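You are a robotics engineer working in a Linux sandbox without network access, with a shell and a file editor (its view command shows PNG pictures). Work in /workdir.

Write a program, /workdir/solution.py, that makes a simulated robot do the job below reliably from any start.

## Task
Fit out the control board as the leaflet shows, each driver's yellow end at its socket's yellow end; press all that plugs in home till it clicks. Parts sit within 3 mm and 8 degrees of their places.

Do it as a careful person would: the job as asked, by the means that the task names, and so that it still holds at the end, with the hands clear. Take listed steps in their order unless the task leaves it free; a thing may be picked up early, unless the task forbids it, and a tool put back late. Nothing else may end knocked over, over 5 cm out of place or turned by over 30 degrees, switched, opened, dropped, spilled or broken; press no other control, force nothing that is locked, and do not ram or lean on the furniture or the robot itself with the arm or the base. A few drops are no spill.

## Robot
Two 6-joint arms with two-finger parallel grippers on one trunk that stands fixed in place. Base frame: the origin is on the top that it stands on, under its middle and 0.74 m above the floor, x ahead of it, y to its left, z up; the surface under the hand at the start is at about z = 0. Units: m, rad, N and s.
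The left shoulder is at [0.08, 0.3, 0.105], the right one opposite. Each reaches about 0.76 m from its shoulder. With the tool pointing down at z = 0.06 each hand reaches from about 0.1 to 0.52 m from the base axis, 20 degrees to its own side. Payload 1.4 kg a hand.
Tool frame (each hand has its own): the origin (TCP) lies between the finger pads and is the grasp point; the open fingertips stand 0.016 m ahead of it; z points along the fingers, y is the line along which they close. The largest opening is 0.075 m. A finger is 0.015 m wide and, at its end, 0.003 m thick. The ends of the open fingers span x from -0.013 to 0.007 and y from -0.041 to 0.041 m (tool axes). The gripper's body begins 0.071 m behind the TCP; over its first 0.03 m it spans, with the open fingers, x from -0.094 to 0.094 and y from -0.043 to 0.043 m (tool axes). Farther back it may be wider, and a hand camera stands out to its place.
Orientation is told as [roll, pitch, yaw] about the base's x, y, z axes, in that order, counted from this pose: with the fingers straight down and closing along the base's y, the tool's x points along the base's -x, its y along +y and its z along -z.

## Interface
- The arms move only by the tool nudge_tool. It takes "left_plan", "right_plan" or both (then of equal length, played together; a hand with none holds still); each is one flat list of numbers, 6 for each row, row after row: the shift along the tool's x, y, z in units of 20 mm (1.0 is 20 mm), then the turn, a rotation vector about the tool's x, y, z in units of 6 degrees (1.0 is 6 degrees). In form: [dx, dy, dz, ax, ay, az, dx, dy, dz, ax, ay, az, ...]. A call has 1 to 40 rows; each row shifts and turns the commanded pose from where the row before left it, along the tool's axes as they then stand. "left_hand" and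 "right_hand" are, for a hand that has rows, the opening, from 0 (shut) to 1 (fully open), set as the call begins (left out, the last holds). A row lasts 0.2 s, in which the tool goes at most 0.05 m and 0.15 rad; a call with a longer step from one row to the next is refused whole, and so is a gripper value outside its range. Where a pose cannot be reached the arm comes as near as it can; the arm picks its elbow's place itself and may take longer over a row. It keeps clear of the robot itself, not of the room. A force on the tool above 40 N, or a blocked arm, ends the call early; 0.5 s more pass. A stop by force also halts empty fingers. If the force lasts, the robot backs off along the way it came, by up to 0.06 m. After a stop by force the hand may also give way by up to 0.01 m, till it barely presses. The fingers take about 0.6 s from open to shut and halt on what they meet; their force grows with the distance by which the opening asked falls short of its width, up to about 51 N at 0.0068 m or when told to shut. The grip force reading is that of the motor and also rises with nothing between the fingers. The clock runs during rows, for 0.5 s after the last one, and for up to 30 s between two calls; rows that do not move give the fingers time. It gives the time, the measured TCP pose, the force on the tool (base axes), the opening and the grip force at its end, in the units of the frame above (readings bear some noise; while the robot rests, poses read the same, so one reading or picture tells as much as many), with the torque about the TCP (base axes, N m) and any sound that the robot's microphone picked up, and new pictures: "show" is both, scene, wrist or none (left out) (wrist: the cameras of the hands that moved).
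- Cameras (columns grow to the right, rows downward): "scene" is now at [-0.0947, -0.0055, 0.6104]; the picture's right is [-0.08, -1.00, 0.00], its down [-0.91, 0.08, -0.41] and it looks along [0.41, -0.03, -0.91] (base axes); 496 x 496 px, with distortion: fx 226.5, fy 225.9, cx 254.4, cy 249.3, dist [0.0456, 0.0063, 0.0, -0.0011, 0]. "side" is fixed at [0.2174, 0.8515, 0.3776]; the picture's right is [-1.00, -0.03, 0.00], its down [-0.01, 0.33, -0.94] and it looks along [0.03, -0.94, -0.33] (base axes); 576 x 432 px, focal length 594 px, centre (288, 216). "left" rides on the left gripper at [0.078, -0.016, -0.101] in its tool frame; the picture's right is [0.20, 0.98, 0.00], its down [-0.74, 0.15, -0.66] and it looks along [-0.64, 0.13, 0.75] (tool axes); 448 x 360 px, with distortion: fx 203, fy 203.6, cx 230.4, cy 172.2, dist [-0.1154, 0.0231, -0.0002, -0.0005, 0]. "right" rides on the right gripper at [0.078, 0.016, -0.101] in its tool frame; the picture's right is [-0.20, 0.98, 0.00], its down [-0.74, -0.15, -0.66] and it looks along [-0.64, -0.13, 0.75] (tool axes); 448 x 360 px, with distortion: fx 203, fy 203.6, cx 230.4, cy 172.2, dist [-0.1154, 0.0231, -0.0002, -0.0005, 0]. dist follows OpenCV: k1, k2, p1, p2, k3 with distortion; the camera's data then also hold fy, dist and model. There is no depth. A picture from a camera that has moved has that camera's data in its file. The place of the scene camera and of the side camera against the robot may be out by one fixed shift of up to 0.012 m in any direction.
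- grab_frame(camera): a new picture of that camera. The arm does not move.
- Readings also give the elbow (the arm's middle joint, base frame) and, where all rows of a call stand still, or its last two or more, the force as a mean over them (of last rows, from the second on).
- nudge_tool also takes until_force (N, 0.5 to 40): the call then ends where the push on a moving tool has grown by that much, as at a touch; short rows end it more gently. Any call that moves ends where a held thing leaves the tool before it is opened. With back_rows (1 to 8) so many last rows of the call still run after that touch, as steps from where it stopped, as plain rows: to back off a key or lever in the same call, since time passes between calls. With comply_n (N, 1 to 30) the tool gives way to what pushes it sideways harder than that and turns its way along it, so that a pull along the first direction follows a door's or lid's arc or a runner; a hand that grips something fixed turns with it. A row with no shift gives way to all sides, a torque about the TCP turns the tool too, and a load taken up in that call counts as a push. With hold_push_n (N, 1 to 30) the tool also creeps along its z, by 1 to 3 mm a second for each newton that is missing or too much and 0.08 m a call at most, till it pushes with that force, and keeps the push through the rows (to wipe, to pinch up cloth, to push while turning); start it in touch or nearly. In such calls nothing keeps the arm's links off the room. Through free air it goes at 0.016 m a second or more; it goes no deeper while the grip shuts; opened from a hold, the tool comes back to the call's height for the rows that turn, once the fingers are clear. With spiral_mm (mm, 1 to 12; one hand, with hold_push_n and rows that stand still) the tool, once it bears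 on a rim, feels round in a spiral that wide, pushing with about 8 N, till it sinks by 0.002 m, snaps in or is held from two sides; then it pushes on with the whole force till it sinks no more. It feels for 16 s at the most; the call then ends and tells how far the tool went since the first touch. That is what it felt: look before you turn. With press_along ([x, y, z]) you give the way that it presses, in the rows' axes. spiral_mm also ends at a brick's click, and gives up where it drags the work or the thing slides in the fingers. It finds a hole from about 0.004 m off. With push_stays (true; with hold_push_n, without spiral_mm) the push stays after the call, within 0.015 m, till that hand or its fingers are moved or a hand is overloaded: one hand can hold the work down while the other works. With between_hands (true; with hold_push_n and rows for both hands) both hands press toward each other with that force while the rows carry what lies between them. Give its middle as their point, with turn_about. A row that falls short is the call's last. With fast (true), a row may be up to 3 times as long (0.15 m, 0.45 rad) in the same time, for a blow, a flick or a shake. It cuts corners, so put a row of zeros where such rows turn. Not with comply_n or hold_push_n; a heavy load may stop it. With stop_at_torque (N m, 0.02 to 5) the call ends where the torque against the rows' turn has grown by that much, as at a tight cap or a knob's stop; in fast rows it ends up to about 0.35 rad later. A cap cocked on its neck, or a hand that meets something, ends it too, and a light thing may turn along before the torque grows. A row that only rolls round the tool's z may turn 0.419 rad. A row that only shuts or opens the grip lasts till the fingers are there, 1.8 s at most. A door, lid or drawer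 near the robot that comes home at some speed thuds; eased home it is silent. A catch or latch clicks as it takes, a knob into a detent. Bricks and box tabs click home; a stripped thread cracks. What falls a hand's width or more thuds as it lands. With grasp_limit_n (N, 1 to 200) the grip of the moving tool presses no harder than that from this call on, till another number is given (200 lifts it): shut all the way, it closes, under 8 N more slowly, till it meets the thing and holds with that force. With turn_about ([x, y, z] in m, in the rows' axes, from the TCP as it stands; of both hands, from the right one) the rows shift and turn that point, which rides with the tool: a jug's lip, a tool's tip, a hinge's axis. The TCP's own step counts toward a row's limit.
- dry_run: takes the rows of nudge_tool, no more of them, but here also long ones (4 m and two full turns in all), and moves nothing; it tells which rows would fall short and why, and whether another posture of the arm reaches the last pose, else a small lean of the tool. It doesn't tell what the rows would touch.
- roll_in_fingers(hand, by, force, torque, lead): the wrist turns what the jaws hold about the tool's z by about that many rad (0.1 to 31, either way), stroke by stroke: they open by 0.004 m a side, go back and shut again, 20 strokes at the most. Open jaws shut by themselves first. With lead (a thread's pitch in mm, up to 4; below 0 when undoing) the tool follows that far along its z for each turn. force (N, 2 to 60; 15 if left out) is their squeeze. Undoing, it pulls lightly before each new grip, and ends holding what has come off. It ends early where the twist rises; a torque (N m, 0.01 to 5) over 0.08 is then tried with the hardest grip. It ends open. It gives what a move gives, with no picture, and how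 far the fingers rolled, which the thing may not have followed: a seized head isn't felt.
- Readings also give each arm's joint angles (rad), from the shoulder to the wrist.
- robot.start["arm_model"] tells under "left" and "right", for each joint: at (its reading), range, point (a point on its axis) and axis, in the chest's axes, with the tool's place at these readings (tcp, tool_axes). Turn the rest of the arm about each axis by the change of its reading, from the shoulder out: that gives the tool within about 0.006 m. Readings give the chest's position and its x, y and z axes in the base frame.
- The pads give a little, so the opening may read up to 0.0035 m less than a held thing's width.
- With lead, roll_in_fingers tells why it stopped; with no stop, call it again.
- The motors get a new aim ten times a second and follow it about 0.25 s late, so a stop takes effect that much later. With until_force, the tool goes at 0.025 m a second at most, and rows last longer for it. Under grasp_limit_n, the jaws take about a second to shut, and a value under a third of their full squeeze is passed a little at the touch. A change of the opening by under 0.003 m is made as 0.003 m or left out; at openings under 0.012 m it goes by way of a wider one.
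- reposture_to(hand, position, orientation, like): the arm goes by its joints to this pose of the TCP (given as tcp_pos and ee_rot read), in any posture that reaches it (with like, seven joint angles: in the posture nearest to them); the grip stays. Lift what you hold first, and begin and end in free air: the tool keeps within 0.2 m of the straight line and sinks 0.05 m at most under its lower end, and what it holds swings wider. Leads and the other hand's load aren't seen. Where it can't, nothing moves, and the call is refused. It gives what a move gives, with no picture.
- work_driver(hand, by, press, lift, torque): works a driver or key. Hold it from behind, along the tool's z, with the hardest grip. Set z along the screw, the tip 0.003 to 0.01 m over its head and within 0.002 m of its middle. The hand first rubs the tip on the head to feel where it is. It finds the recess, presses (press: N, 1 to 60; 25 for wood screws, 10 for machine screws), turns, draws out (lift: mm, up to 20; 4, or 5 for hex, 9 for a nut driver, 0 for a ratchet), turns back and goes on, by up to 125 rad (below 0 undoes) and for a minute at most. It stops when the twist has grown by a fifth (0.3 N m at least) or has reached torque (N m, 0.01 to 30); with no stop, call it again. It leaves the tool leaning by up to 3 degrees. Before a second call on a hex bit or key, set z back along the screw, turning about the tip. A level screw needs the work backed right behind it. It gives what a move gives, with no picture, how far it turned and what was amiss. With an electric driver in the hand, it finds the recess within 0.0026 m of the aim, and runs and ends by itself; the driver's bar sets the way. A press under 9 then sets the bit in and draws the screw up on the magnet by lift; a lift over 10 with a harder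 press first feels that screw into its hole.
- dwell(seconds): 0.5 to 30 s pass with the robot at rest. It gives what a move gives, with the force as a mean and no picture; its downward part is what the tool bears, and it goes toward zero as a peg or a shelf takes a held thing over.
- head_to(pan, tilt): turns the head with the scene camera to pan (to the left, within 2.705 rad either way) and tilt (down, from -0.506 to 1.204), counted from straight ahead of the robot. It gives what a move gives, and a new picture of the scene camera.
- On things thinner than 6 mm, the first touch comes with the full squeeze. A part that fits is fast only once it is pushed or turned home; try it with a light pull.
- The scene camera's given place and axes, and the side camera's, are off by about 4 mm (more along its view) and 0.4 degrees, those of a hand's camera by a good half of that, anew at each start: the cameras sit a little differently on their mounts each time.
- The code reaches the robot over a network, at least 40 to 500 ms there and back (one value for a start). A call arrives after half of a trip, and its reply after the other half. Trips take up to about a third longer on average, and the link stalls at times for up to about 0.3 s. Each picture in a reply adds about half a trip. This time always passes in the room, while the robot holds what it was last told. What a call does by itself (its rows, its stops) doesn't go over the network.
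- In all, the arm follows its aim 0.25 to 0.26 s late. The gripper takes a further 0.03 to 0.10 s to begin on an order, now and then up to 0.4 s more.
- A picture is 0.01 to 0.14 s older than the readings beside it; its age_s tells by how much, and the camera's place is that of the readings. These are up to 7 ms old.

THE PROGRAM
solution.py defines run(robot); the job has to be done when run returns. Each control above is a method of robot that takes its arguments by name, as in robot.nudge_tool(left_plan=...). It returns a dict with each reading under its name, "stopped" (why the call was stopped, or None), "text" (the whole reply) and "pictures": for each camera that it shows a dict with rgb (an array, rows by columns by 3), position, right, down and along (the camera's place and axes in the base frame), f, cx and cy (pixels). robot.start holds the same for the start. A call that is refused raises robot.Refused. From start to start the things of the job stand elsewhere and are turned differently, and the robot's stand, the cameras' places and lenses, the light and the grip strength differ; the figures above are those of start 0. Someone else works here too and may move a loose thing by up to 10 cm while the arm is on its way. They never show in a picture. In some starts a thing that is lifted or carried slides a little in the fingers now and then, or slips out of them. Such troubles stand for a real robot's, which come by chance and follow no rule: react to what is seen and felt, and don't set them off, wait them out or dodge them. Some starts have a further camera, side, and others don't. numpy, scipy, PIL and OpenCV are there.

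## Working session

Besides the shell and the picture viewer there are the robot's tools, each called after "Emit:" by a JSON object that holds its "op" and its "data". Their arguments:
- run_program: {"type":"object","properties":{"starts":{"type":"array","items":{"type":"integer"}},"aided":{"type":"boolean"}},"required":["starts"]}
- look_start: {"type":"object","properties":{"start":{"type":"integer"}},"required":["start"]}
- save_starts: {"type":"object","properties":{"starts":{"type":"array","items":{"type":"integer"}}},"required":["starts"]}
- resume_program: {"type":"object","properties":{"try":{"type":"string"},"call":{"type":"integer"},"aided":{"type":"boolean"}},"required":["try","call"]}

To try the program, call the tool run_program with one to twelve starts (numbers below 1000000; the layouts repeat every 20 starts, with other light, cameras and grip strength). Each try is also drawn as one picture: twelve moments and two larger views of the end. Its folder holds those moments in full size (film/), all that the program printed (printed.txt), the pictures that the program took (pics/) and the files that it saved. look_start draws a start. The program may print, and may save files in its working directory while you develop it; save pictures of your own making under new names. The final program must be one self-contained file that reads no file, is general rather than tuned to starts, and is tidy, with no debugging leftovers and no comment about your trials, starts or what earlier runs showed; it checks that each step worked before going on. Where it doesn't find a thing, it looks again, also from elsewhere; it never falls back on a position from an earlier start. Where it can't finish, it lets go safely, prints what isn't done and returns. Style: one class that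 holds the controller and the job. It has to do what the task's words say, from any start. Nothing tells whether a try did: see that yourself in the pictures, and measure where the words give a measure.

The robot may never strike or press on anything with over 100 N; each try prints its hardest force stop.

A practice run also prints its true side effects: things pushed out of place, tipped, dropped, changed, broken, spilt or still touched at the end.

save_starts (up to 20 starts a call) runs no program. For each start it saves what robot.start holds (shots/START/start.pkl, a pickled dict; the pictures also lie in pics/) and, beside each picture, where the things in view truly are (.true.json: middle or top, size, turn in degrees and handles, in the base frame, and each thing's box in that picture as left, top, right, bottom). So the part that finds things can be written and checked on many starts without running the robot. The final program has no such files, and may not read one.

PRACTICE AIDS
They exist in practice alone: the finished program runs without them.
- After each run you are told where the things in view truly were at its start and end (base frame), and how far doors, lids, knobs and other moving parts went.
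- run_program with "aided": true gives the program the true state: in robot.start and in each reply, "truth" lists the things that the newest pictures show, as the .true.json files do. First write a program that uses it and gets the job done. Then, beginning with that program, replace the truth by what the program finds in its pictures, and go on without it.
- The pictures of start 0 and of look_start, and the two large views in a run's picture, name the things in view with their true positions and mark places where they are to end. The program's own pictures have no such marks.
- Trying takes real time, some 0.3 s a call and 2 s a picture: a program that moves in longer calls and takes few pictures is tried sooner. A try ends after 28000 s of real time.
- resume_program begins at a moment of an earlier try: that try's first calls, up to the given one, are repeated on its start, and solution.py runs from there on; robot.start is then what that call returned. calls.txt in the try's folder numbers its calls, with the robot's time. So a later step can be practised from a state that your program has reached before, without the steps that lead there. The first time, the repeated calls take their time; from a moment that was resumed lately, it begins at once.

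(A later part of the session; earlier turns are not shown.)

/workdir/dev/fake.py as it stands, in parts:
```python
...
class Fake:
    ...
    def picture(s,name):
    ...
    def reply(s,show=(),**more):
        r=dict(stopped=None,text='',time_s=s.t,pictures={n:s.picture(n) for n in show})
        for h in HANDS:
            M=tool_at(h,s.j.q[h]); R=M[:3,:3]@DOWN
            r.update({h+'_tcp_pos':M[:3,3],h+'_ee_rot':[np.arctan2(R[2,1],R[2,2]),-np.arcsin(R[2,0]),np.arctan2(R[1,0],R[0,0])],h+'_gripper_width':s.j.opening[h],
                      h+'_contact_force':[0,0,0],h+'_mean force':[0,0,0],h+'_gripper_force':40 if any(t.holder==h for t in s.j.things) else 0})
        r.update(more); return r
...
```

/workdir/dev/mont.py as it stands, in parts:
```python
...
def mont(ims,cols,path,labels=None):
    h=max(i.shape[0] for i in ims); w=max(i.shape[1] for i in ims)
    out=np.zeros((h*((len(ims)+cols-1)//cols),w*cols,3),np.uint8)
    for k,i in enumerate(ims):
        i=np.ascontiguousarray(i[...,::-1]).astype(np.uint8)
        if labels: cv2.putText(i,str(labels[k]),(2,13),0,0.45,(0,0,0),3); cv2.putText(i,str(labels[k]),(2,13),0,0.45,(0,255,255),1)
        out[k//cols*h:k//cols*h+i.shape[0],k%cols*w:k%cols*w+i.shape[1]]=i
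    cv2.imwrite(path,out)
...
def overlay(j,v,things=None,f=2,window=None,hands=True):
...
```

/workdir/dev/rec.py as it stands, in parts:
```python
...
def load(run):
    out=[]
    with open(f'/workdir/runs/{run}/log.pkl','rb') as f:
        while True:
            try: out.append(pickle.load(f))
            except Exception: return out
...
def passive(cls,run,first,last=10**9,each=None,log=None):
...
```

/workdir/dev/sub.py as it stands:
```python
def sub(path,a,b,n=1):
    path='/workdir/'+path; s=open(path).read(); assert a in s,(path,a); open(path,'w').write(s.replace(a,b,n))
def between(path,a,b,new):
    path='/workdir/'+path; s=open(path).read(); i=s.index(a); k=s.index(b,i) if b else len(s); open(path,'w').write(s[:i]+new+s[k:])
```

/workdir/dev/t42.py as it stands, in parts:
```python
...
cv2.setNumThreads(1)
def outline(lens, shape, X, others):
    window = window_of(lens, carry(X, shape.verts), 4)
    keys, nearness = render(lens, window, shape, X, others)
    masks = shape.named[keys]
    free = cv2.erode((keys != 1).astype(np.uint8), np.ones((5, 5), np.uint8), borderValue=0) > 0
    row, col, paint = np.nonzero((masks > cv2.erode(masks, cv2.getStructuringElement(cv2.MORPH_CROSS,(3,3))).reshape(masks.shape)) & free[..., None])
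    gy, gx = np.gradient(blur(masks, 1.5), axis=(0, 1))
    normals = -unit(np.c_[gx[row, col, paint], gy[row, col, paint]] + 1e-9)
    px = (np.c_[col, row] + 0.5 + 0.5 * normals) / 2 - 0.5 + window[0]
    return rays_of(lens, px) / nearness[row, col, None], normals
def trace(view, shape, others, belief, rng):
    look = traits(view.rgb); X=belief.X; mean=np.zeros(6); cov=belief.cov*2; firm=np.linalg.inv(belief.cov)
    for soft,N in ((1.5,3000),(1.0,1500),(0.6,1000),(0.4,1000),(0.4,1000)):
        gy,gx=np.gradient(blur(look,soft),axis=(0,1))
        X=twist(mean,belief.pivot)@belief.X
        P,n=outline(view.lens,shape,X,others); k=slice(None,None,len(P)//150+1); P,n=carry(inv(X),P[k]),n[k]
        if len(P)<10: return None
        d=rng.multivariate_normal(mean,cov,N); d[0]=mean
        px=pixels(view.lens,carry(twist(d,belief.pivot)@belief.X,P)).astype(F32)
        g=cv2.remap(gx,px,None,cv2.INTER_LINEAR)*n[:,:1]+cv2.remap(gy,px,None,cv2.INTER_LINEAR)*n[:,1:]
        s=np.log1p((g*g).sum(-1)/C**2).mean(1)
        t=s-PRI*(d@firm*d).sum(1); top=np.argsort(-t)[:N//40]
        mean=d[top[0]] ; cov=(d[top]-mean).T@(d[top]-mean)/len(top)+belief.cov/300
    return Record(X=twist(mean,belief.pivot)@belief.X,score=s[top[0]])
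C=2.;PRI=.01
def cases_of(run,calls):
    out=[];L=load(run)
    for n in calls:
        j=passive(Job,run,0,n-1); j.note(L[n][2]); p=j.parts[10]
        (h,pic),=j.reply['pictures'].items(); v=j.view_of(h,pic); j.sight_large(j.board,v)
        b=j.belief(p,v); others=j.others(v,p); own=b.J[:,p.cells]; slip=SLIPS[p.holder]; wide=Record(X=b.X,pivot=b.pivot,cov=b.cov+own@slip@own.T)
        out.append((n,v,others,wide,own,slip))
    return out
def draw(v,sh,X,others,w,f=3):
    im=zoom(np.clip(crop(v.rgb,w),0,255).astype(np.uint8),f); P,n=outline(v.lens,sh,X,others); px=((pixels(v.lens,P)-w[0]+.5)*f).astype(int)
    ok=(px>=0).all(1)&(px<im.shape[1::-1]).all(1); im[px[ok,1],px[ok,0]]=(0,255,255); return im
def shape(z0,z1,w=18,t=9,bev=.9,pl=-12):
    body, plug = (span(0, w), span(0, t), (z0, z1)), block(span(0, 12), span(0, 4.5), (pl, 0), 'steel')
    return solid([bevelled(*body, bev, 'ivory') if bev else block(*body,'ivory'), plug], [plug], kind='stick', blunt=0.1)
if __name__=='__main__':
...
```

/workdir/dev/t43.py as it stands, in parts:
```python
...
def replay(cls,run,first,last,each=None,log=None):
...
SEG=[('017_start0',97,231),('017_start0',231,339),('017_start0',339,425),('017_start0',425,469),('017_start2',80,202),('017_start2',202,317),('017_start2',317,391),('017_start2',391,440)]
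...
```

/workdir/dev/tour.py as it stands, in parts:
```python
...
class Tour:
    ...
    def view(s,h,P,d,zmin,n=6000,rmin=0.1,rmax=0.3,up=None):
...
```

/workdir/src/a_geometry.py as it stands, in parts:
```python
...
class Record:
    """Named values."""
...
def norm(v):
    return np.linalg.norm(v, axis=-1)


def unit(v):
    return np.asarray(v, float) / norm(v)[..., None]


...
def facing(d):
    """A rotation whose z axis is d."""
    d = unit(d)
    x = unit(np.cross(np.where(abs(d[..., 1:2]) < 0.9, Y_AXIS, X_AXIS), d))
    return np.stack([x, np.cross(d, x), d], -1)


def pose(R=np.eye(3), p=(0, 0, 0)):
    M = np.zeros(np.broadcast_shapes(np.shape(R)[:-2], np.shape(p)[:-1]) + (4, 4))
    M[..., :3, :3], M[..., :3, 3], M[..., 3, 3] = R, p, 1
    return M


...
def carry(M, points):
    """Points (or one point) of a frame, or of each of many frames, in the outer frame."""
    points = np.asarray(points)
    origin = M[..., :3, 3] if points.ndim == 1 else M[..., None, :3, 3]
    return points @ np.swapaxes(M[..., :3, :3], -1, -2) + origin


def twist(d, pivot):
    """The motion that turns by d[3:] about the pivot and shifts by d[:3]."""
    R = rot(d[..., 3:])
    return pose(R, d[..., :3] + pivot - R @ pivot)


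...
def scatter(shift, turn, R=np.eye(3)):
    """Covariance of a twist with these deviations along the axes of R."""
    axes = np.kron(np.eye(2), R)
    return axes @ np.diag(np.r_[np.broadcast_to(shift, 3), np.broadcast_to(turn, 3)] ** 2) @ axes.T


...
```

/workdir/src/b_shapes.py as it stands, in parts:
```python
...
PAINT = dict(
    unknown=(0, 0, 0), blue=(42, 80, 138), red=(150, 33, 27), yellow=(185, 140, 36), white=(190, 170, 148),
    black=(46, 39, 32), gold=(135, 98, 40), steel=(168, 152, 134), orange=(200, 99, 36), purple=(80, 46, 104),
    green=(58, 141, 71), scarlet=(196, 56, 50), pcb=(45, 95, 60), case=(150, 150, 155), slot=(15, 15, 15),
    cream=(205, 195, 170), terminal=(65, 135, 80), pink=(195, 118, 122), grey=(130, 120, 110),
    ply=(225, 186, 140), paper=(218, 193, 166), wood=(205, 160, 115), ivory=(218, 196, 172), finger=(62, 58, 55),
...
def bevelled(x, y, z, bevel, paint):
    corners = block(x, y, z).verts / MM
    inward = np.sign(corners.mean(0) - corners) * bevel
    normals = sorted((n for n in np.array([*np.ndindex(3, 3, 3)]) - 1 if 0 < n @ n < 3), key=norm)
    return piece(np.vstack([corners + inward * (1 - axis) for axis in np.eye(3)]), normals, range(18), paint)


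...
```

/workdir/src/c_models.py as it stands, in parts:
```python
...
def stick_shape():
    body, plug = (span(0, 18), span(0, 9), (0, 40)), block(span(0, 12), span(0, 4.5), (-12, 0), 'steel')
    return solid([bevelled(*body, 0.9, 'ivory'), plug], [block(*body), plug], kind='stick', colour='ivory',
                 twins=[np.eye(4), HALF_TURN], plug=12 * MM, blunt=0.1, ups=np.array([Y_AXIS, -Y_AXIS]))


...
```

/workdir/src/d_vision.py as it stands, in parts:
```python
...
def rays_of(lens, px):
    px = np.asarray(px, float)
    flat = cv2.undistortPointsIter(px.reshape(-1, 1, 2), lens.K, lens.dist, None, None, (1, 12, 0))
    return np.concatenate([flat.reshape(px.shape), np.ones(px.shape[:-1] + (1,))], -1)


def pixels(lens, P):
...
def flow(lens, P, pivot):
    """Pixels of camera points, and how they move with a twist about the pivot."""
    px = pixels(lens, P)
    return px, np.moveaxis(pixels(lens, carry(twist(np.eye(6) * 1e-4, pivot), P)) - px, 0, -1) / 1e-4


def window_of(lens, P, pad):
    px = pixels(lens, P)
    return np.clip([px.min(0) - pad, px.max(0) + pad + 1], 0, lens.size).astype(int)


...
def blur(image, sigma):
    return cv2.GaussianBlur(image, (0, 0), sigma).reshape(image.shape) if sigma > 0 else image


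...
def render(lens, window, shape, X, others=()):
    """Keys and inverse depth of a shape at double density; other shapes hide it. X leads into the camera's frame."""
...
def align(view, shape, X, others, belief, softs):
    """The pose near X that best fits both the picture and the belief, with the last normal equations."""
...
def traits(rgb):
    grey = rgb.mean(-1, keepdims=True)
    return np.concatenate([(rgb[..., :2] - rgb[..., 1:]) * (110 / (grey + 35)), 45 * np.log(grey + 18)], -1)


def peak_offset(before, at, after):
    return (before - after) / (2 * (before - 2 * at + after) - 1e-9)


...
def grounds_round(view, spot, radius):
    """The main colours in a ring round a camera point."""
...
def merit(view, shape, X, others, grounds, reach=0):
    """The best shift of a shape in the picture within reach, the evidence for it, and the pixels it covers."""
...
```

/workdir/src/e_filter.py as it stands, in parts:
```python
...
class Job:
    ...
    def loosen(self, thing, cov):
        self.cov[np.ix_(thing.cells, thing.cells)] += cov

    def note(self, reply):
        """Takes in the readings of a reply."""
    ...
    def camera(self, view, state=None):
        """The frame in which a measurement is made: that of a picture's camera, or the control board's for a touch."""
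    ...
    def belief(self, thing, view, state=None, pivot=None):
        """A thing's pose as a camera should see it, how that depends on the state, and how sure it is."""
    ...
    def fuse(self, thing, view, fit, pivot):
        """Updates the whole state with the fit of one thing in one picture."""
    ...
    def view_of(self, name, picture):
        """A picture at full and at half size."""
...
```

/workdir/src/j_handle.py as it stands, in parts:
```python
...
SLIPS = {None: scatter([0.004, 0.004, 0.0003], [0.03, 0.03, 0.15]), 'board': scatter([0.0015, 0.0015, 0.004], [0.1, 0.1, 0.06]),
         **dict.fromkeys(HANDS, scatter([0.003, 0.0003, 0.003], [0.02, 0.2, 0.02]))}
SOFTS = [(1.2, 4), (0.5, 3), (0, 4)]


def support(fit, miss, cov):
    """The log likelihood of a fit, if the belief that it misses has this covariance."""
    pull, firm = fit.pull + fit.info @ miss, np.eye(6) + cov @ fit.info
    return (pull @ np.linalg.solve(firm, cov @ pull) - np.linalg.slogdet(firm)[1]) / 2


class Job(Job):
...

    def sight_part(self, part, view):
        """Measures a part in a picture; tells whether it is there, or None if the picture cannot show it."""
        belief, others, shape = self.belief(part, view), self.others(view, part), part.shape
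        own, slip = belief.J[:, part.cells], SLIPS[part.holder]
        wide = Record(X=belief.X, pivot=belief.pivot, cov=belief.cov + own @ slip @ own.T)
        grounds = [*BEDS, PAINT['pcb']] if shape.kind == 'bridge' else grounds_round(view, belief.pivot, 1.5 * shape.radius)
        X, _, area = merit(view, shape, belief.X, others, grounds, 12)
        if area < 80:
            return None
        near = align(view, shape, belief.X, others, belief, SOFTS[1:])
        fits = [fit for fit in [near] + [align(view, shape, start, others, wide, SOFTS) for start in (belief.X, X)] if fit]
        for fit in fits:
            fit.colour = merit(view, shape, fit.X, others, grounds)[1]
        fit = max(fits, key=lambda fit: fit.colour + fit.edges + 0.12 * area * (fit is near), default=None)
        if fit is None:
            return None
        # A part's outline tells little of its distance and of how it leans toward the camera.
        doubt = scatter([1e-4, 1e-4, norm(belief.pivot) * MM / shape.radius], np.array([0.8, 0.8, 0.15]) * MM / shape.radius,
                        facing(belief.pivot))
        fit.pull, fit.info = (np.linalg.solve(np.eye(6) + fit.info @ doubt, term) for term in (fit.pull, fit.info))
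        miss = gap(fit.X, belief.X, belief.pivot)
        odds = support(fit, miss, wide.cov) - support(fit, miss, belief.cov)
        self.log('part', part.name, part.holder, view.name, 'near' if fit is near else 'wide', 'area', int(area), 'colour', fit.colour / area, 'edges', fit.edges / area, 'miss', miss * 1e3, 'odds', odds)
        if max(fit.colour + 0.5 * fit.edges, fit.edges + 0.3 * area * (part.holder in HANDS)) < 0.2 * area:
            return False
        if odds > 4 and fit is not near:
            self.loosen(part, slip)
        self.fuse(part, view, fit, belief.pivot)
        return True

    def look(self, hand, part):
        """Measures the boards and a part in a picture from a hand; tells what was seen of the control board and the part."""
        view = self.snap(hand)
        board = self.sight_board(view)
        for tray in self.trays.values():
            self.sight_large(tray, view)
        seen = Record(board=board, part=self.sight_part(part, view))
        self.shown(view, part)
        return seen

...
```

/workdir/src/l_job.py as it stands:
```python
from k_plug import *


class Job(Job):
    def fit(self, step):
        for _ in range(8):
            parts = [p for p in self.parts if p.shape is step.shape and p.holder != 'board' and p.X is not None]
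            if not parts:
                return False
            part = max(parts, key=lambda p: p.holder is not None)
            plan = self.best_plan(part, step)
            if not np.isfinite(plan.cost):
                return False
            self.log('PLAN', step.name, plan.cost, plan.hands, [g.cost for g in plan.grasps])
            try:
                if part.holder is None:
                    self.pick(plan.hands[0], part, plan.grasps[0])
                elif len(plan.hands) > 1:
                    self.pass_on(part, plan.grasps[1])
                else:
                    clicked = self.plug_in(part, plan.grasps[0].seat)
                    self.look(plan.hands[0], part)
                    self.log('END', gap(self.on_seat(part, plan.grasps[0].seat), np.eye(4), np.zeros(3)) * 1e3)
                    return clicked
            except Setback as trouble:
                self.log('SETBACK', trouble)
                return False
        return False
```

View /workdir/v/a.png

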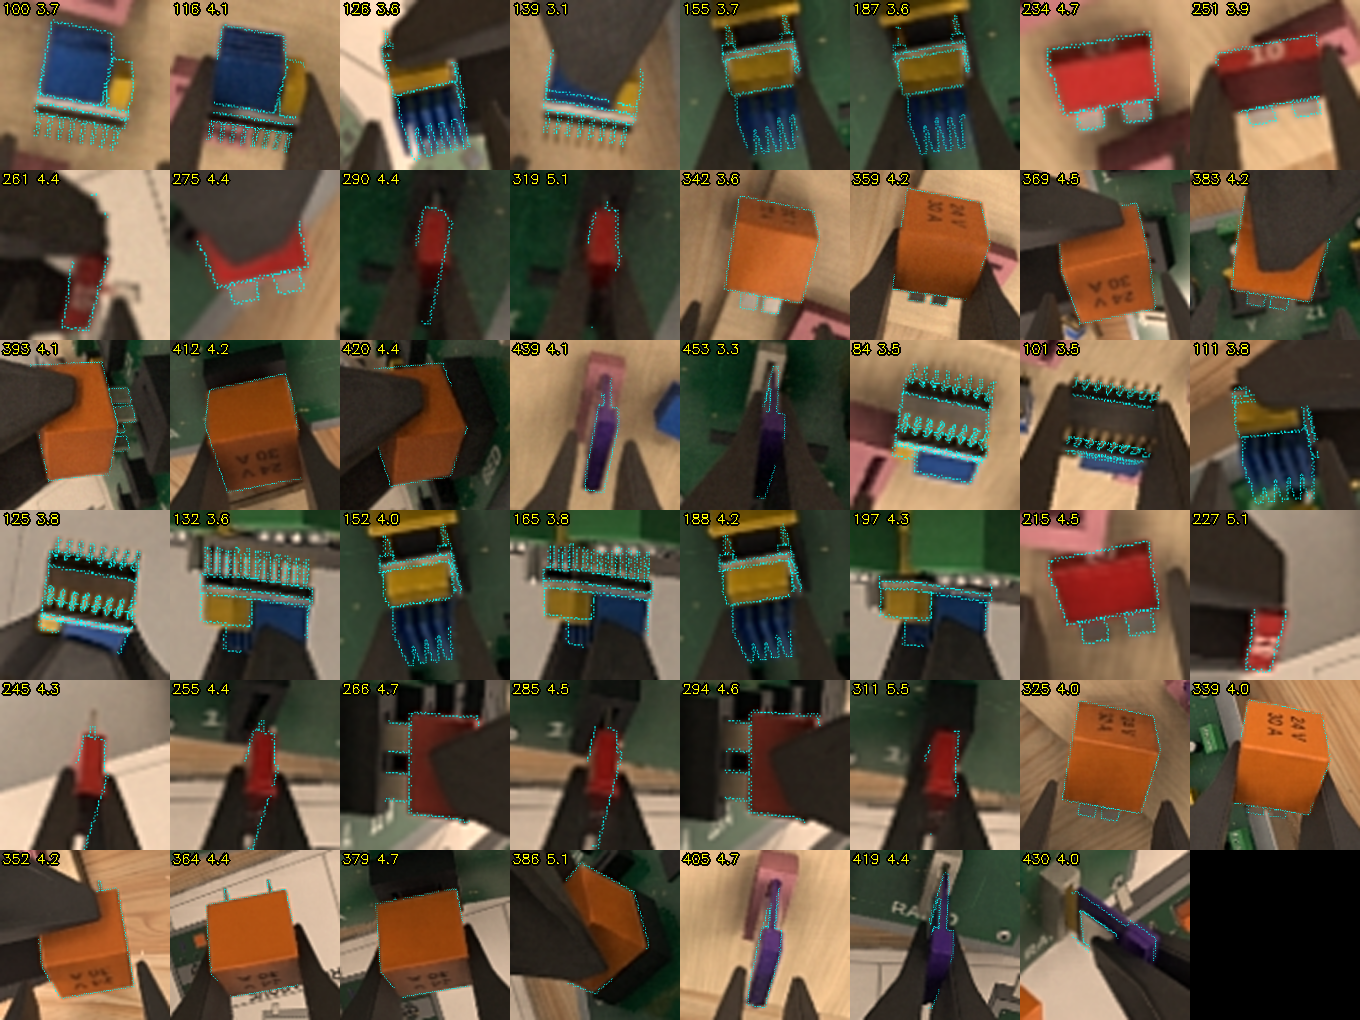

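```bash
cd /workdir; cp src/j_handle.py /tmp/j_old.py; python3 - <<'E'
import sys; sys.path[:0]=['dev']
from sub import *
sub('src/c_models.py',"bevelled(*body, 0.9, 'ivory')","bevelled(*body[:2], (-1.5, 40.5), 0.9, 'ivory')")
sub('src/d_vision.py','''def peak_offset(''','''def outline(lens, shape, X, others):
    """Points of a shape where its paints are seen to end, in its own frame, and their normals in the picture."""
    window = window_of(lens, carry(X, shape.verts), 4)
    if np.diff(window, axis=0).min() < 4:
        return [], []
    keys, nearness = render(lens, window, shape, X, others)
    masks, free = shape.named[keys], cv2.erode((keys != 1).astype(np.uint8), np.ones((5, 5), np.uint8), borderValue=0) > 0
    inner = cv2.erode(masks, cv2.getStructuringElement(cv2.MORPH_CROSS, (3, 3))).reshape(masks.shape)
    edge = np.nonzero((masks > inner) & free[..., None])
    normals = -unit(np.stack([slope[edge] for slope in np.gradient(blur(masks, 1.5), axis=(1, 0))], -1) + 1e-9)
    px = (np.c_[edge[1], edge[0]] + 0.5 + 0.5 * normals) / 2 - 0.5 + window[0]
    return (carry(inv(X), rays_of(lens, px) / nearness[edge[:2]][:, None]), normals) if len(px) else ([], [])


def trace(view, shape, others, belief, rng):
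    """The pose within the belief at which a shape's outline lies best on the picture's edges, whatever its shading."""
    look, firmness, best, cov = traits(view.rgb), np.linalg.inv(belief.cov), np.zeros(6), 2 * belief.cov
    for soft, count in ((1.5, 2400), (1.0, 1200), (0.6, 1000), (0.4, 800), (0.4, 800)):
        points, normals = outline(view.lens, shape, twist(best, belief.pivot) @ belief.X, others)
        length = len(points) / 2
        if length < 20:
            return None
        points, normals = points[::len(points) // 150 + 1], normals[::len(points) // 150 + 1]
        tries = np.r_[[best], rng.multivariate_normal(best, cov, count, method='eigh')]
        px = pixels(view.lens, carry(twist(tries, belief.pivot) @ belief.X, points)).astype(F32)
        slope = sum(cv2.remap(slope, px, None, cv2.INTER_LINEAR) * n[:, None]
                    for slope, n in zip(np.gradient(blur(look, soft), axis=(1, 0)), normals.T.astype(F32)))
        strength = np.log1p((slope * slope).sum(-1) / 4)
        score = strength.mean(1) - 0.01 * (tries @ firmness * tries).sum(1)
        top = np.argsort(-score)[:count // 40]
        best = tries[top[0]]
        cov = (tries[top] - best).T @ (tries[top] - best) / len(top) + belief.cov / 500
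    X = twist(tries[top[:5]].mean(0), belief.pivot) @ belief.X
    J = np.einsum('ni,nij->nj', normals, flow(view.lens, carry(X, points), belief.pivot)[1])
    weight = np.minimum(strength[top[0]] / 4, 1) ** 2 / len(points) / (0.15 ** 2 + 4 / length)
    return Record(X=X, score=score[top[0]], length=length, info=J.T * weight @ J, pull=np.zeros(6))


def peak_offset(''')
between('src/j_handle.py','''        grounds = [*BEDS''','''        # A part's outline''','''        near, fit = (trace(view, shape, others, prior, self.rng) for prior in (belief, wide))
        if near is None:
            return None
        if fit is None or fit.score < near.score + 0.05 + 8 / min(fit.length, near.length):
            fit = near
        grounds = [*BEDS, PAINT['pcb']] if shape.kind == 'bridge' else grounds_round(view, belief.pivot, 1.5 * shape.radius)
        _, colour, area = merit(view, shape, fit.X, others, grounds)
''')
between('src/j_handle.py',"""        self.log('part'""","""        if odds > 4""","""        self.log('part', part.name, part.holder, view.name, 'near' if fit is near else 'wide', 'len', int(fit.length), 'colour', colour / area, 'score', fit.score, near.score, 'miss', miss * 1e3, 'odds', odds)
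        if fit.score + 2 * colour / area < 2.5 and part.holder not in HANDS:
            return False
""")
E
cat > dev/t45.py <<'E'
import t43; from t43 import *
cls=Job
if sys.argv[1]=='old':
    ns={}; exec(open('/tmp/j_old.py').read(),ns); cls=type('J',(Job,),dict(sight_part=ns['Job'].sight_part))
for seg in SEG:
    rows=[]; seats=[]; t0=time.process_time()
    def log(*w):
        if w[0]=='part': rows.append(w)
        if w[0] in('SEAT',) and len(w)>2: seats.append(w[2])
    replay(cls,*seg,None,log)
    m=np.array([w[w.index('miss')+1] if 0 else w[-3] for w in rows if w[2]]); 
    print(seg[0][-1],rows[0][1],len(rows),'wide',sum(w[4]=='wide' for w in rows),'rms',np.sqrt((m**2).mean(0)).round(1),'seat',seats[-1].round(1) if seats else '','%.1fs'%(time.process_time()-t0),flush=True)
E
python3 dev/t45.py old > /tmp/o.txt & python3 dev/t45.py new; wait; cat /tmp/o.txt
```

```text
0 driver 18 wide 6 rms [ 0.1  0.5  1.3 62.9 25.6 17.4] seat [  1.9   1.5  10.  -32.5 -22.7  13.4] 9.8s
0 fuse 18 wide 0 rms [ 0.2  0.3  0.5 16.  17.4 12.1] seat [  0.2  -0.6  -0.3 -45.2   1.4 -10.7] 8.8s
0 relay 19 wide 3 rms [ 0.3  0.7  1.6 22.3  9.3 15.6] seat [ 0.3  0.   0.3 41.1  1.6  1.7] 10.3s
0 radio 8 wide 3 rms [  0.3   1.5   3.8 134.2  28.9  11.6] seat [  0.4   4.   -1.  170.3   2.2  -0.8] 3.6s
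2 driver 25 wide 10 rms [ 0.3  0.8  0.9 75.7 20.4 13.1] seat [-0.   1.2  2.8 -2.   6.6 -5.5] 14.9s
2 fuse 25 wide 4 rms [  0.5   0.9   1.  182.1  75.8 105.1] seat [ 0.1 -0.7  0.1 42.3 40.  17.3] 11.2s
2 relay 17 wide 1 rms [ 0.2  0.5  1.  14.6 11.4 17.2] seat [ 0.1  0.   0.   1.2  0.8 -1.3] 10.2s
2 radio 11 wide 7 rms [ 0.4  1.1  1.4 50.3 18.5 20.5] seat [  1.   -3.8  -0.7 -97.5 -28.4  -1.9] 7.1s
0 driver 18 wide 2 rms [ 0.3  0.4  0.6 37.1 13.3 11.3] seat [  1.8   0.6   8.7 -31.2 -17.2  19.5] 8.9s
0 fuse 18 wide 0 rms [ 0.   0.2  0.2 10.6  2.9  4.8] seat [ 0.1 -0.5 -0.2  2.   7.5  1. ] 7.7s
0 relay 19 wide 0 rms [ 0.3  0.3  0.9 14.3  6.7 10.6] seat [ 0.2  0.3  0.7 57.  11.8  7.2] 9.6s
0 radio 8 wide 1 rms [ 0.   0.1  0.3 17.4  1.9  1.8] seat [ 0.1  0.1 -1.3 14.  12.1  4.9] 3.1s
2 driver 25 wide 4 rms [ 0.3  0.6  0.7 33.9 11.7 10.4] seat [ 0.   0.9  2.5 -2.7  4.5 -3.9] 13.2s
2 fuse 25 wide 6 rms [ 0.4  0.5  0.5 18.6  4.9 11.4] seat [ 0.5 -0.6  0.2 -0.9  5.8 10.3] 7.8s
2 relay 17 wide 1 rms [ 0.2  0.5  1.2 42.9  7.5 11.5] seat [ 0.  -0.   0.1  0.6  8.4 -4.7] 10.0s
2 radio 11 wide 3 rms [ 0.2  0.6  0.8 29.7 15.9 10.7] seat [  0.7  -1.4  -0.3 -48.8 -12.4  -1.3] 6.5s
```

```bash
cd /workdir; python3 - <<'E'
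import sys; sys.path[:0]=['dev']
from sub import *
between('src/j_handle.py','''    def sight_part(''','''    def look(''','''    def fit_part(self, part, view, belief, wide):
        """The best fit of a part within the belief, or within the wide one if that is clearly better."""
        shape, others = part.shape, self.others(view, part)
        grounds = [*BEDS, PAINT['pcb']] if shape.kind == 'bridge' else grounds_round(view, belief.pivot, 1.5 * shape.radius)
        X, _, area = merit(view, shape, belief.X, others, grounds, 12)
        if area < 80:
            return None
        if shape.kind in PLAIN:
            fits = [trace(view, shape, others, prior, self.rng) for prior in (belief, wide, wide)]
        else:
            fits = [align(view, shape, belief.X, others, belief, SOFTS[1:])]
            fits += [align(view, shape, start, others, wide, SOFTS) for start in (belief.X, X)]
        for fit in filter(None, fits):
            colour, fit.near = merit(view, shape, fit.X, others, grounds)[1] / area, fit is fits[0]
            if shape.kind in PLAIN:
                fit.value = fit.score + (0.05 + 8 / fit.length) * fit.near
                fit.there = fit.score + 2 * colour > 2.8 or part.holder in HANDS
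            else:
                fit.value = colour + fit.edges / area + 0.12 * fit.near
                fit.there = max(colour + 0.5 * fit.edges / area, fit.edges / area + 0.3 * (part.holder in HANDS)) > 0.2
            fit.words = 'area', int(area), 'colour', colour, 'values', np.array([f.value for f in fits if f and hasattr(f, 'value')])
        return max(filter(None, fits), key=lambda fit: fit.value, default=None)

    def sight_part(self, part, view):
        """Measures a part in a picture; tells whether it is there, or None if the picture cannot show it."""
        belief, size = self.belief(part, view), part.shape.radius / MM
        own, slip = belief.J[:, part.cells], SLIPS[part.holder]
        wide = Record(X=belief.X, pivot=belief.pivot, cov=belief.cov + own @ slip @ own.T)
        fit = self.fit_part(part, view, belief, wide)
        if fit is None:
            return None
        # A part's outline tells little of its distance and of how it leans toward the camera.
        doubt = scatter([1e-4, 1e-4, norm(belief.pivot) / size], np.array([0.8, 0.8, 0.15]) / size, facing(belief.pivot))
        fit.pull, fit.info = (np.linalg.solve(np.eye(6) + fit.info @ doubt, term) for term in (fit.pull, fit.info))
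        miss = gap(fit.X, belief.X, belief.pivot)
        odds = support(fit, miss, wide.cov) - support(fit, miss, belief.cov)
        self.log('part', part.name, part.holder, view.name, 'near' if fit.near else 'wide', fit.there, *fit.words, 'miss', miss * 1e3, 'odds', odds)
        if fit.there:
            self.loosen(part, slip * (odds > 4 and not fit.near))
            self.fuse(part, view, fit, belief.pivot)
        return bool(fit.there)

''')
sub('src/j_handle.py',"SOFTS = [(1.2, 4), (0.5, 3), (0, 4)]","SOFTS = [(1.2, 4), (0.5, 3), (0, 4)]\nPLAIN = ('stick', 'relay')")
E
cat > dev/t46.py <<'E'
from rec import *
from l_job import *
cv2.setNumThreads(1)
def each(j): j.parts[10].shape=j.steps[10].shape=stick_shape()
run=sys.argv[1]; box=[]
def log(*w):
    if w[0]=='part' or w[1]=='control board': print(box[0].robot.n,*[np.round(x,2) if isinstance(x,(float,np.ndarray,np.floating)) else x for x in w])
passive(Job,run,0,int(sys.argv[2]),lambda j:(each(j),box.append(j)),log)
E
python3 dev/t46.py 019_start0 63 | sed 's/  */ /g' | cut -c1-150
```

```text
4 part stick None right near True area 1512 colour 1.42 values [2.89] miss [ 2.14 3.06 0.95 22.22 0.85 0.29] odds -1.44
9 part stick None right near True area 1974 colour 1.17 values [2.46] miss [-0.13 0.71 -0.8 3.92 4.7 8.56] odds -4.81
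14 part stick None right near True area 1951 colour 1.2 values [2.48] miss [ 0.13 0.08 -0.48 0.95 -7.76 2.81] odds -5.63
21 part stick right right near True area 2190 colour 0.89 values [2.65] miss [-0.3 0.17 -0.83 4.5 -9.91 -2.41] odds -2.32
23 large control board right doubt 2.66 agree 10 10 cost 0.58 miss [-0.26 -1.6 -0.62 3.48 -2.06 1.03] chi 3.29
23 part stick right right wide True area 2189 colour -0.34 values [1.61 2.46] miss [ -0.66 -4.96 8.15 -269.54 43.01 20.82] odds 0.08
26 large control board left doubt 3.16 agree 11 12 cost 0.7 miss [ 0.89 0.09 1.22 -1.16 2.14 -0.2 ] chi 3.77
26 part stick right left wide True area 1443 colour -0.18 values [2.8 2.94] miss [-0.67 2.22 -0.67 9.39 11.9 1.75] odds 0.14
31 large control board left doubt 2.35 agree 6 6 cost 0.77 miss [ 0.63 -0.28 -0.05 1.78 1.57 0.76] chi 1.65
31 part stick right left wide True area 2024 colour -0.31 values [3.12 3.34] miss [ 0.12 1.82 -2.95 -95.34 1.62 -7.07] odds -1.92
36 large control board left doubt 1.97 agree 6 6 cost 0.82 miss [-0.05 0.03 -0.09 1.26 1.23 -0.83] chi 0.76
36 part stick right left wide True area 2020 colour 0.04 values [3.17 3.27 3.33] miss [ 0.42 1.81 -4.01 -92.48 -3.81 -8.41] odds -2.69
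44 part stick left left wide True area 2496 colour -0.29 values [2.45 2.93] miss [ 0.54 1.43 -4.59 -127.08 -11.64 -7.86] odds -1.31
45 large control board right doubt 1.85 agree 12 13 cost 0.58 miss [-0.48 0.83 0.3 -2.87 -1.29 0.16] chi 1.92
45 part stick left right wide True area 1386 colour -0.68 values [2.57 2.56 2.58] miss [ 0.43 -3.55 5.29 -59.57 4.36 17.25] odds -0.79
48 large-no control board left doubt 3.04 agree 0 5
48 part stick left left wide True area 2561 colour 0.83 values [3.19 3.1 3.3 ] miss [ 0.16 0.63 -2.98 -200.4 -33.99 -9.94] odds -2.06
53 large-no control board left doubt 4.36 agree 2 5
53 part stick left left wide True area 2590 colour 0.07 values [3.73 3.73 3.8 ] miss [ 0.08 0.71 -2.64 -139.81 -28.84 -8.52] odds -3.42
55 large control board right doubt 5.86 agree 5 7 cost 0.65 miss [ 0.25 0.05 0.89 -1.14 2.46 0.25] chi 1.03
55 part stick left right near True area 289 colour 0.96 values [3.18] miss [ 0.16 2.87 -1.17 -76.32 -8.3 -70.78] odds 0.12
58 large control board right doubt 5.31 agree 8 10 cost 0.67 miss [-0.2 0.89 0.66 -1.71 1.74 -2.72] chi 1.94
58 part stick left right near True area 748 colour 2.23 values [4.5] miss [ -0.33 0.71 -1.13 -4.7 -34.07 -62.76] odds -1.94
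63 large control board right doubt 4.5 agree 7 10 cost 0.57 miss [-0.4 -0.02 -0.33 -0.45 -1.14 -1.35] chi 0.95
63 part stick left right near True area 490 colour 2.26 values [4.57] miss [ -0.16 0.53 -0.51 -7.16 -14.75 -30.02] odds -3.08
```

```bash
cd /workdir; python3 - <<'E'
import sys; sys.path[:0]=['dev']
from sub import *
sub('src/j_handle.py',"slip * (odds > 4 and not fit.near)","slip * (not fit.near and (odds > 4 or part.shape.kind in PLAIN))")
E
python3 dev/t46.py 019_start0 63 | grep part | sed 's/  */ /g' | cut -c1-150; python3 dev/t46.py 018_start0 70 | grep part | sed 's/  */ /g' | cut -c1-150
```

```text
4 part stick None right near True area 1512 colour 1.42 values [2.89] miss [ 2.14 3.06 0.95 22.22 0.85 0.29] odds -1.44
9 part stick None right near True area 1974 colour 1.17 values [2.46] miss [-0.13 0.71 -0.8 3.92 4.7 8.56] odds -4.81
14 part stick None right near True area 1951 colour 1.2 values [2.48] miss [ 0.13 0.08 -0.48 0.95 -7.76 2.81] odds -5.63
21 part stick right right near True area 2190 colour 0.89 values [2.65] miss [-0.3 0.17 -0.83 4.5 -9.91 -2.41] odds -2.32
23 part stick right right wide True area 2189 colour -0.34 values [1.61 2.46] miss [ -0.66 -4.96 8.15 -269.54 43.01 20.82] odds 0.08
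26 part stick right left near True area 1474 colour -0.14 values [3.04] miss [-0.37 -0.14 0.91 46.66 6.07 5.93] odds -1.55
31 part stick right left near True area 2153 colour -0.32 values [3.28] miss [ 0.12 0.2 -0.16 2.07 16.64 -0.9 ] odds -3.05
36 part stick right left wide True area 2158 colour 0.01 values [3.3 3.26 3.43] miss [ 0.36 0.55 -0.85 29.7 12.43 4.68] odds -3.11
44 part stick left left wide True area 2707 colour -0.04 values [2.39 2.42 3.09] miss [ 0.07 -0. -1.39 -28.12 25.36 13.16] odds -2.17
45 part stick left right near True area 1352 colour -0.49 values [2.77] miss [ 0.61 -1.68 3.25 -8.77 -14.07 0.05] odds -1.8
48 part stick left left near True area 2751 colour 0.77 values [3.31] miss [ 0.15 -0.16 0.25 -70.56 3. 0.01] odds -3.68
53 part stick left left near True area 2768 colour -0.07 values [3.89] miss [ 0.05 -0.16 0.41 -57.16 -4.65 -2.68] odds -4.33
55 part stick left right near True area 329 colour 0.9 values [3.26] miss [ -0.3 -0.16 -0.09 -27.15 -4.79 -29.03] odds -2.44
58 part stick left right near True area 824 colour 2.02 values [4.55] miss [ -0.21 -0.01 -0.85 3.72 -12.39 -24.9 ] odds -3.3
63 part stick left right near True area 537 colour 2.07 values [4.62] miss [-0.25 0.25 -0.36 -3.88 6.07 -1.95] odds -3.71
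4 part stick None right near True area 1520 colour 1.35 values [2.91] miss [ 2.21 3.04 0.49 13.42 -15.45 -14.91] odds -1.44
9 part stick None right near True area 1978 colour 1.23 values [2.61] miss [-0.16 0.59 -0.97 10.25 -2.12 1.8 ] odds -5.04
14 part stick None right wide True area 1955 colour 1.27 values [2.51 2.61] miss [-0.29 0.51 -0.98 3.21 -1.45 2.05] odds -5.37
21 part stick right right near True area 2271 colour 0.96 values [2.75] miss [ -0.06 0.98 -0.64 3.23 -12.63 -2.26] odds -2.17
23 part stick right right near True area 2262 colour -0.42 values [2.16] miss [ 0.09 0.55 -1.94 36.22 -6.76 -2.24] odds -3.28
26 part stick right left near True area 761 colour 0.03 values [3.51] miss [ 0.11 -2.31 -0.72 8.17 6.24 13.62] odds -1.17
31 part stick right left near True area 1115 colour -0.1 values [3.67] miss [ 0.31 -0.62 -0.13 22.43 3.61 17.96] odds -2.57
36 part stick right left near True area 1120 colour -0.15 values [3.64] miss [ 0.03 -0.25 -0.17 12.93 4.87 5.55] odds -3.17
44 part stick left left wide True area 1282 colour -0.79 values [2.78 2.81] miss [ -0.3 -0.7 4.88 -24.59 13.43 -1.63] odds -2.1
45 part stick left right near True area 1442 colour -0.0 values [3.45] miss [ -0.11 -1.33 -0.02 -16.87 -25.5 12.72] odds -1.5
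48 part stick left left wide True area 1263 colour -0.47 values [2.62 2.78] miss [ -0.58 0.93 0.16 -51.37 -58.52 6.49] odds -0.71
54 part stick left left wide True area 1297 colour -0.61 values [2.48 2.53] miss [ 0.24 -1.01 0.92 46.01 17.91 14.39] odds -0.87
55 part stick left right near True area 324 colour -0.72 values [3.51] miss [ -9.3 -2.84 -5.02 39.64 -19.55 53.92] odds -0.59
64 part stick left left wide True area 1213 colour -0.47 values [2.8 2.91] miss [ -0.76 2.23 1.07 -172.12 -44.61 -11.79] odds 13.29
65 part stick left right wide True area 359 colour -0.01 values [1.22 2.05] miss [-15.07 -2.13 -12.56 -12.24 243.9 61.36] odds 8.76
69 part stick left left wide True area 529 colour -1.07 values [2.02 2.27 2.29] miss [ 2.27 -4.07 -9.69 -373.6 -67.14 -21.94] odds 6.97
```

```bash
cd /workdir; python3 - <<'E'
import sys; sys.path[:0]=['dev']
from sub import *
sub('src/j_handle.py',"slip * (not fit.near and (odds > 4 or part.shape.kind in PLAIN))","slip * (not fit.near and odds > (-1 if part.shape.kind in PLAIN else 4))")
E
cat > dev/t47.py <<'E'
from rec import *
from l_job import *
from mont import *
cv2.setNumThreads(1)
def each(j): j.parts[10].shape=j.steps[10].shape=stick_shape()
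ims=[]
for run,n in (('019_start0',48),('019_start0',53),('018_start0',54)):
    j=passive(Job,run,0,n-1,each); L=load(run); j.note(L[n][2]); (h,pic),=j.reply['pictures'].items(); v=j.view_of(h,pic); t=j.board
    b=j.belief(t,v); others=j.others(v,t); ims.append(overlay(j,v,[t],1))
    for d in ((0,0,0),(.002,0,0),(0,.002,0),(0,.004,0),(.02,0,0),(0,.02,0),(0,-.02,0)):
        X=b.X@pose(p=d); bb=Record(X=X,pivot=b.pivot,cov=b.cov); t0=time.process_time()
        f=align(v,t.shape,X,others,bb,[(1,3),(0,4)]); t1=time.process_time(); g=trace(v,t.shape,others,bb,j.rng); P=carry(b.X,[.09,-.085,.018])
        print(n,d,'cost %.2f edges %d'%(f.cost,f.edges),(gap(f.X,b.X,P)*1e3).round(1),'%.1fs'%(t1-t0),'| trace %.2f'%g.score,(gap(g.X,b.X,P)*1e3).round(1))
mont(ims,3,'v/a.png')
E
python3 dev/t47.py
```

```text
48 (0, 0, 0) cost 0.77 edges -4169 [ 1.  -0.5  0.1  0.9  3.4  1.9] 0.1s | trace 2.83 [ 0.6 -0.9 -1.   3.  -2.2  3.3]
48 (0.002, 0, 0) cost 0.76 edges -3940 [ 0.9 -0.3 -0.7  2.8 -1.  -2.5] 0.3s | trace 2.93 [ 0.3 -0.3 -2.2  5.5 -9.4 -1.4]
48 (0, 0.002, 0) cost 0.72 edges -3199 [ 1.3 -1.7  0.2 -2.1  3.9  1.3] 0.1s | trace 2.91 [ 0.9 -1.5  0.  -2.8 -0.8  1.8]
48 (0, 0.004, 0) cost 0.79 edges -5031 [ 1.6 -3.   0.1 -3.9  5.9 -0.2] 0.1s | trace 2.89 [ 1.2 -2.1  0.7 -7.3  1.1  0. ]
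48 (0.02, 0, 0) cost 0.86 edges -7438 [18.9  2.4  2.1  1.8 -0.  -1.3] 0.2s | trace 1.99 [19.2  2.5  0.6  4.8 -5.3  0.6]
48 (0, 0.02, 0) cost 0.98 edges -3639 [  2.5 -17.3  -7.9  -3.2  -2.9  -2.7] 0.2s | trace 1.60 [  4.6 -16.8  -5.2  -7.    9.   -0.8]
48 (0, -0.02, 0) cost 0.79 edges -8733 [-3.4 17.1  7.8  1.7 -2.6  3.1] 0.2s | trace 0.84 [-3.5 17.5  8.4  0.2  0.   2. ]
53 (0, 0, 0) cost 0.80 edges -4894 [ 0.7 -0.2  0.2  0.2  3.1  0.7] 0.1s | trace 2.89 [ 0.2 -0.2 -0.9  1.8 -1.   0.2]
53 (0.002, 0, 0) cost 0.78 edges -4368 [ 0.4  0.2 -0.9  2.9 -2.  -4.5] 0.3s | trace 2.93 [-0.   0.3 -1.7  3.9 -7.4 -3.7]
53 (0, 0.002, 0) cost 0.76 edges -5206 [ 1.2 -1.6  0.1 -2.3  2.9  1.2] 0.1s | trace 2.83 [ 0.7 -0.7 -0.  -3.9  0.1 -1. ]
53 (0, 0.004, 0) cost 0.84 edges -7156 [ 1.3 -3.4 -1.3 -1.   2.2  0.4] 0.2s | trace 2.55 [ 1.5 -1.7  1.7 -9.7  4.8 -1.3]
53 (0.02, 0, 0) cost 0.84 edges -7873 [18.   2.7  1.7  2.2 -3.2 -3.5] 0.3s | trace 2.08 [17.9  2.9  0.9  3.5 -5.2 -3.4]
53 (0, 0.02, 0) cost 1.10 edges -3171 [  4.  -17.5  -7.8  -2.1   2.9  -0.9] 0.1s | trace 1.37 [  4.5 -16.6  -5.3  -8.1  10.1  -1.9]
53 (0, -0.02, 0) cost 0.86 edges -12127 [-3.8 17.   8.3  1.3 -0.5  1.3] 0.4s | trace 0.52 [-4.2 16.7  6.4  5.9 -6.   2.9]
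54 (0, 0, 0) cost 0.66 edges -358 [ 1.   0.7 -0.1 -1.3  2.2  0.8] 0.3s | trace 2.44 [ 1.1  1.3 -0.1 -3.3  2.7  1.1]
54 (0.002, 0, 0) cost 0.77 edges -1328 [-1.5  0.6 -0.2 -2.3  1.7 -0.4] 0.3s | trace 2.29 [-1.3  1.3  0.  -4.5  2.   0.2]
54 (0, 0.002, 0) cost 0.77 edges -1369 [-0.4  1.5  1.5 -1.   0.8 -1.2] 0.2s | trace 2.48 [ 1.2  1.7  1.  -1.3  5.9 -2.1]
54 (0, 0.004, 0) cost 0.74 edges -1244 [-1.8  2.1  3.5 -0.  -3.  -1. ] 0.4s | trace 2.33 [-0.4  2.4  2.5 -1.7  4.8 -4.4]
54 (0.02, 0, 0) cost 0.77 edges -1454 [-20.   -2.3  -2.3  -1.9  -2.4   1.5] 0.3s | trace 2.31 [-20.1  -2.2  -2.3  -2.1  -2.3   0.8]
54 (0, 0.02, 0) cost 1.08 edges -2914 [-5.1  9.3 16.3  4.1 -3.  -3.2] 0.3s | trace 1.70 [-5.8  7.3 16.   8.9 -3.9 -8.3]
54 (0, -0.02, 0) cost 0.96 edges -4992 [  4.  -10.6 -15.9  -0.7  -1.4   1.4] 0.2s | trace 1.21 [  3.9 -10.6 -16.   -1.   -0.5  -2.4]
```

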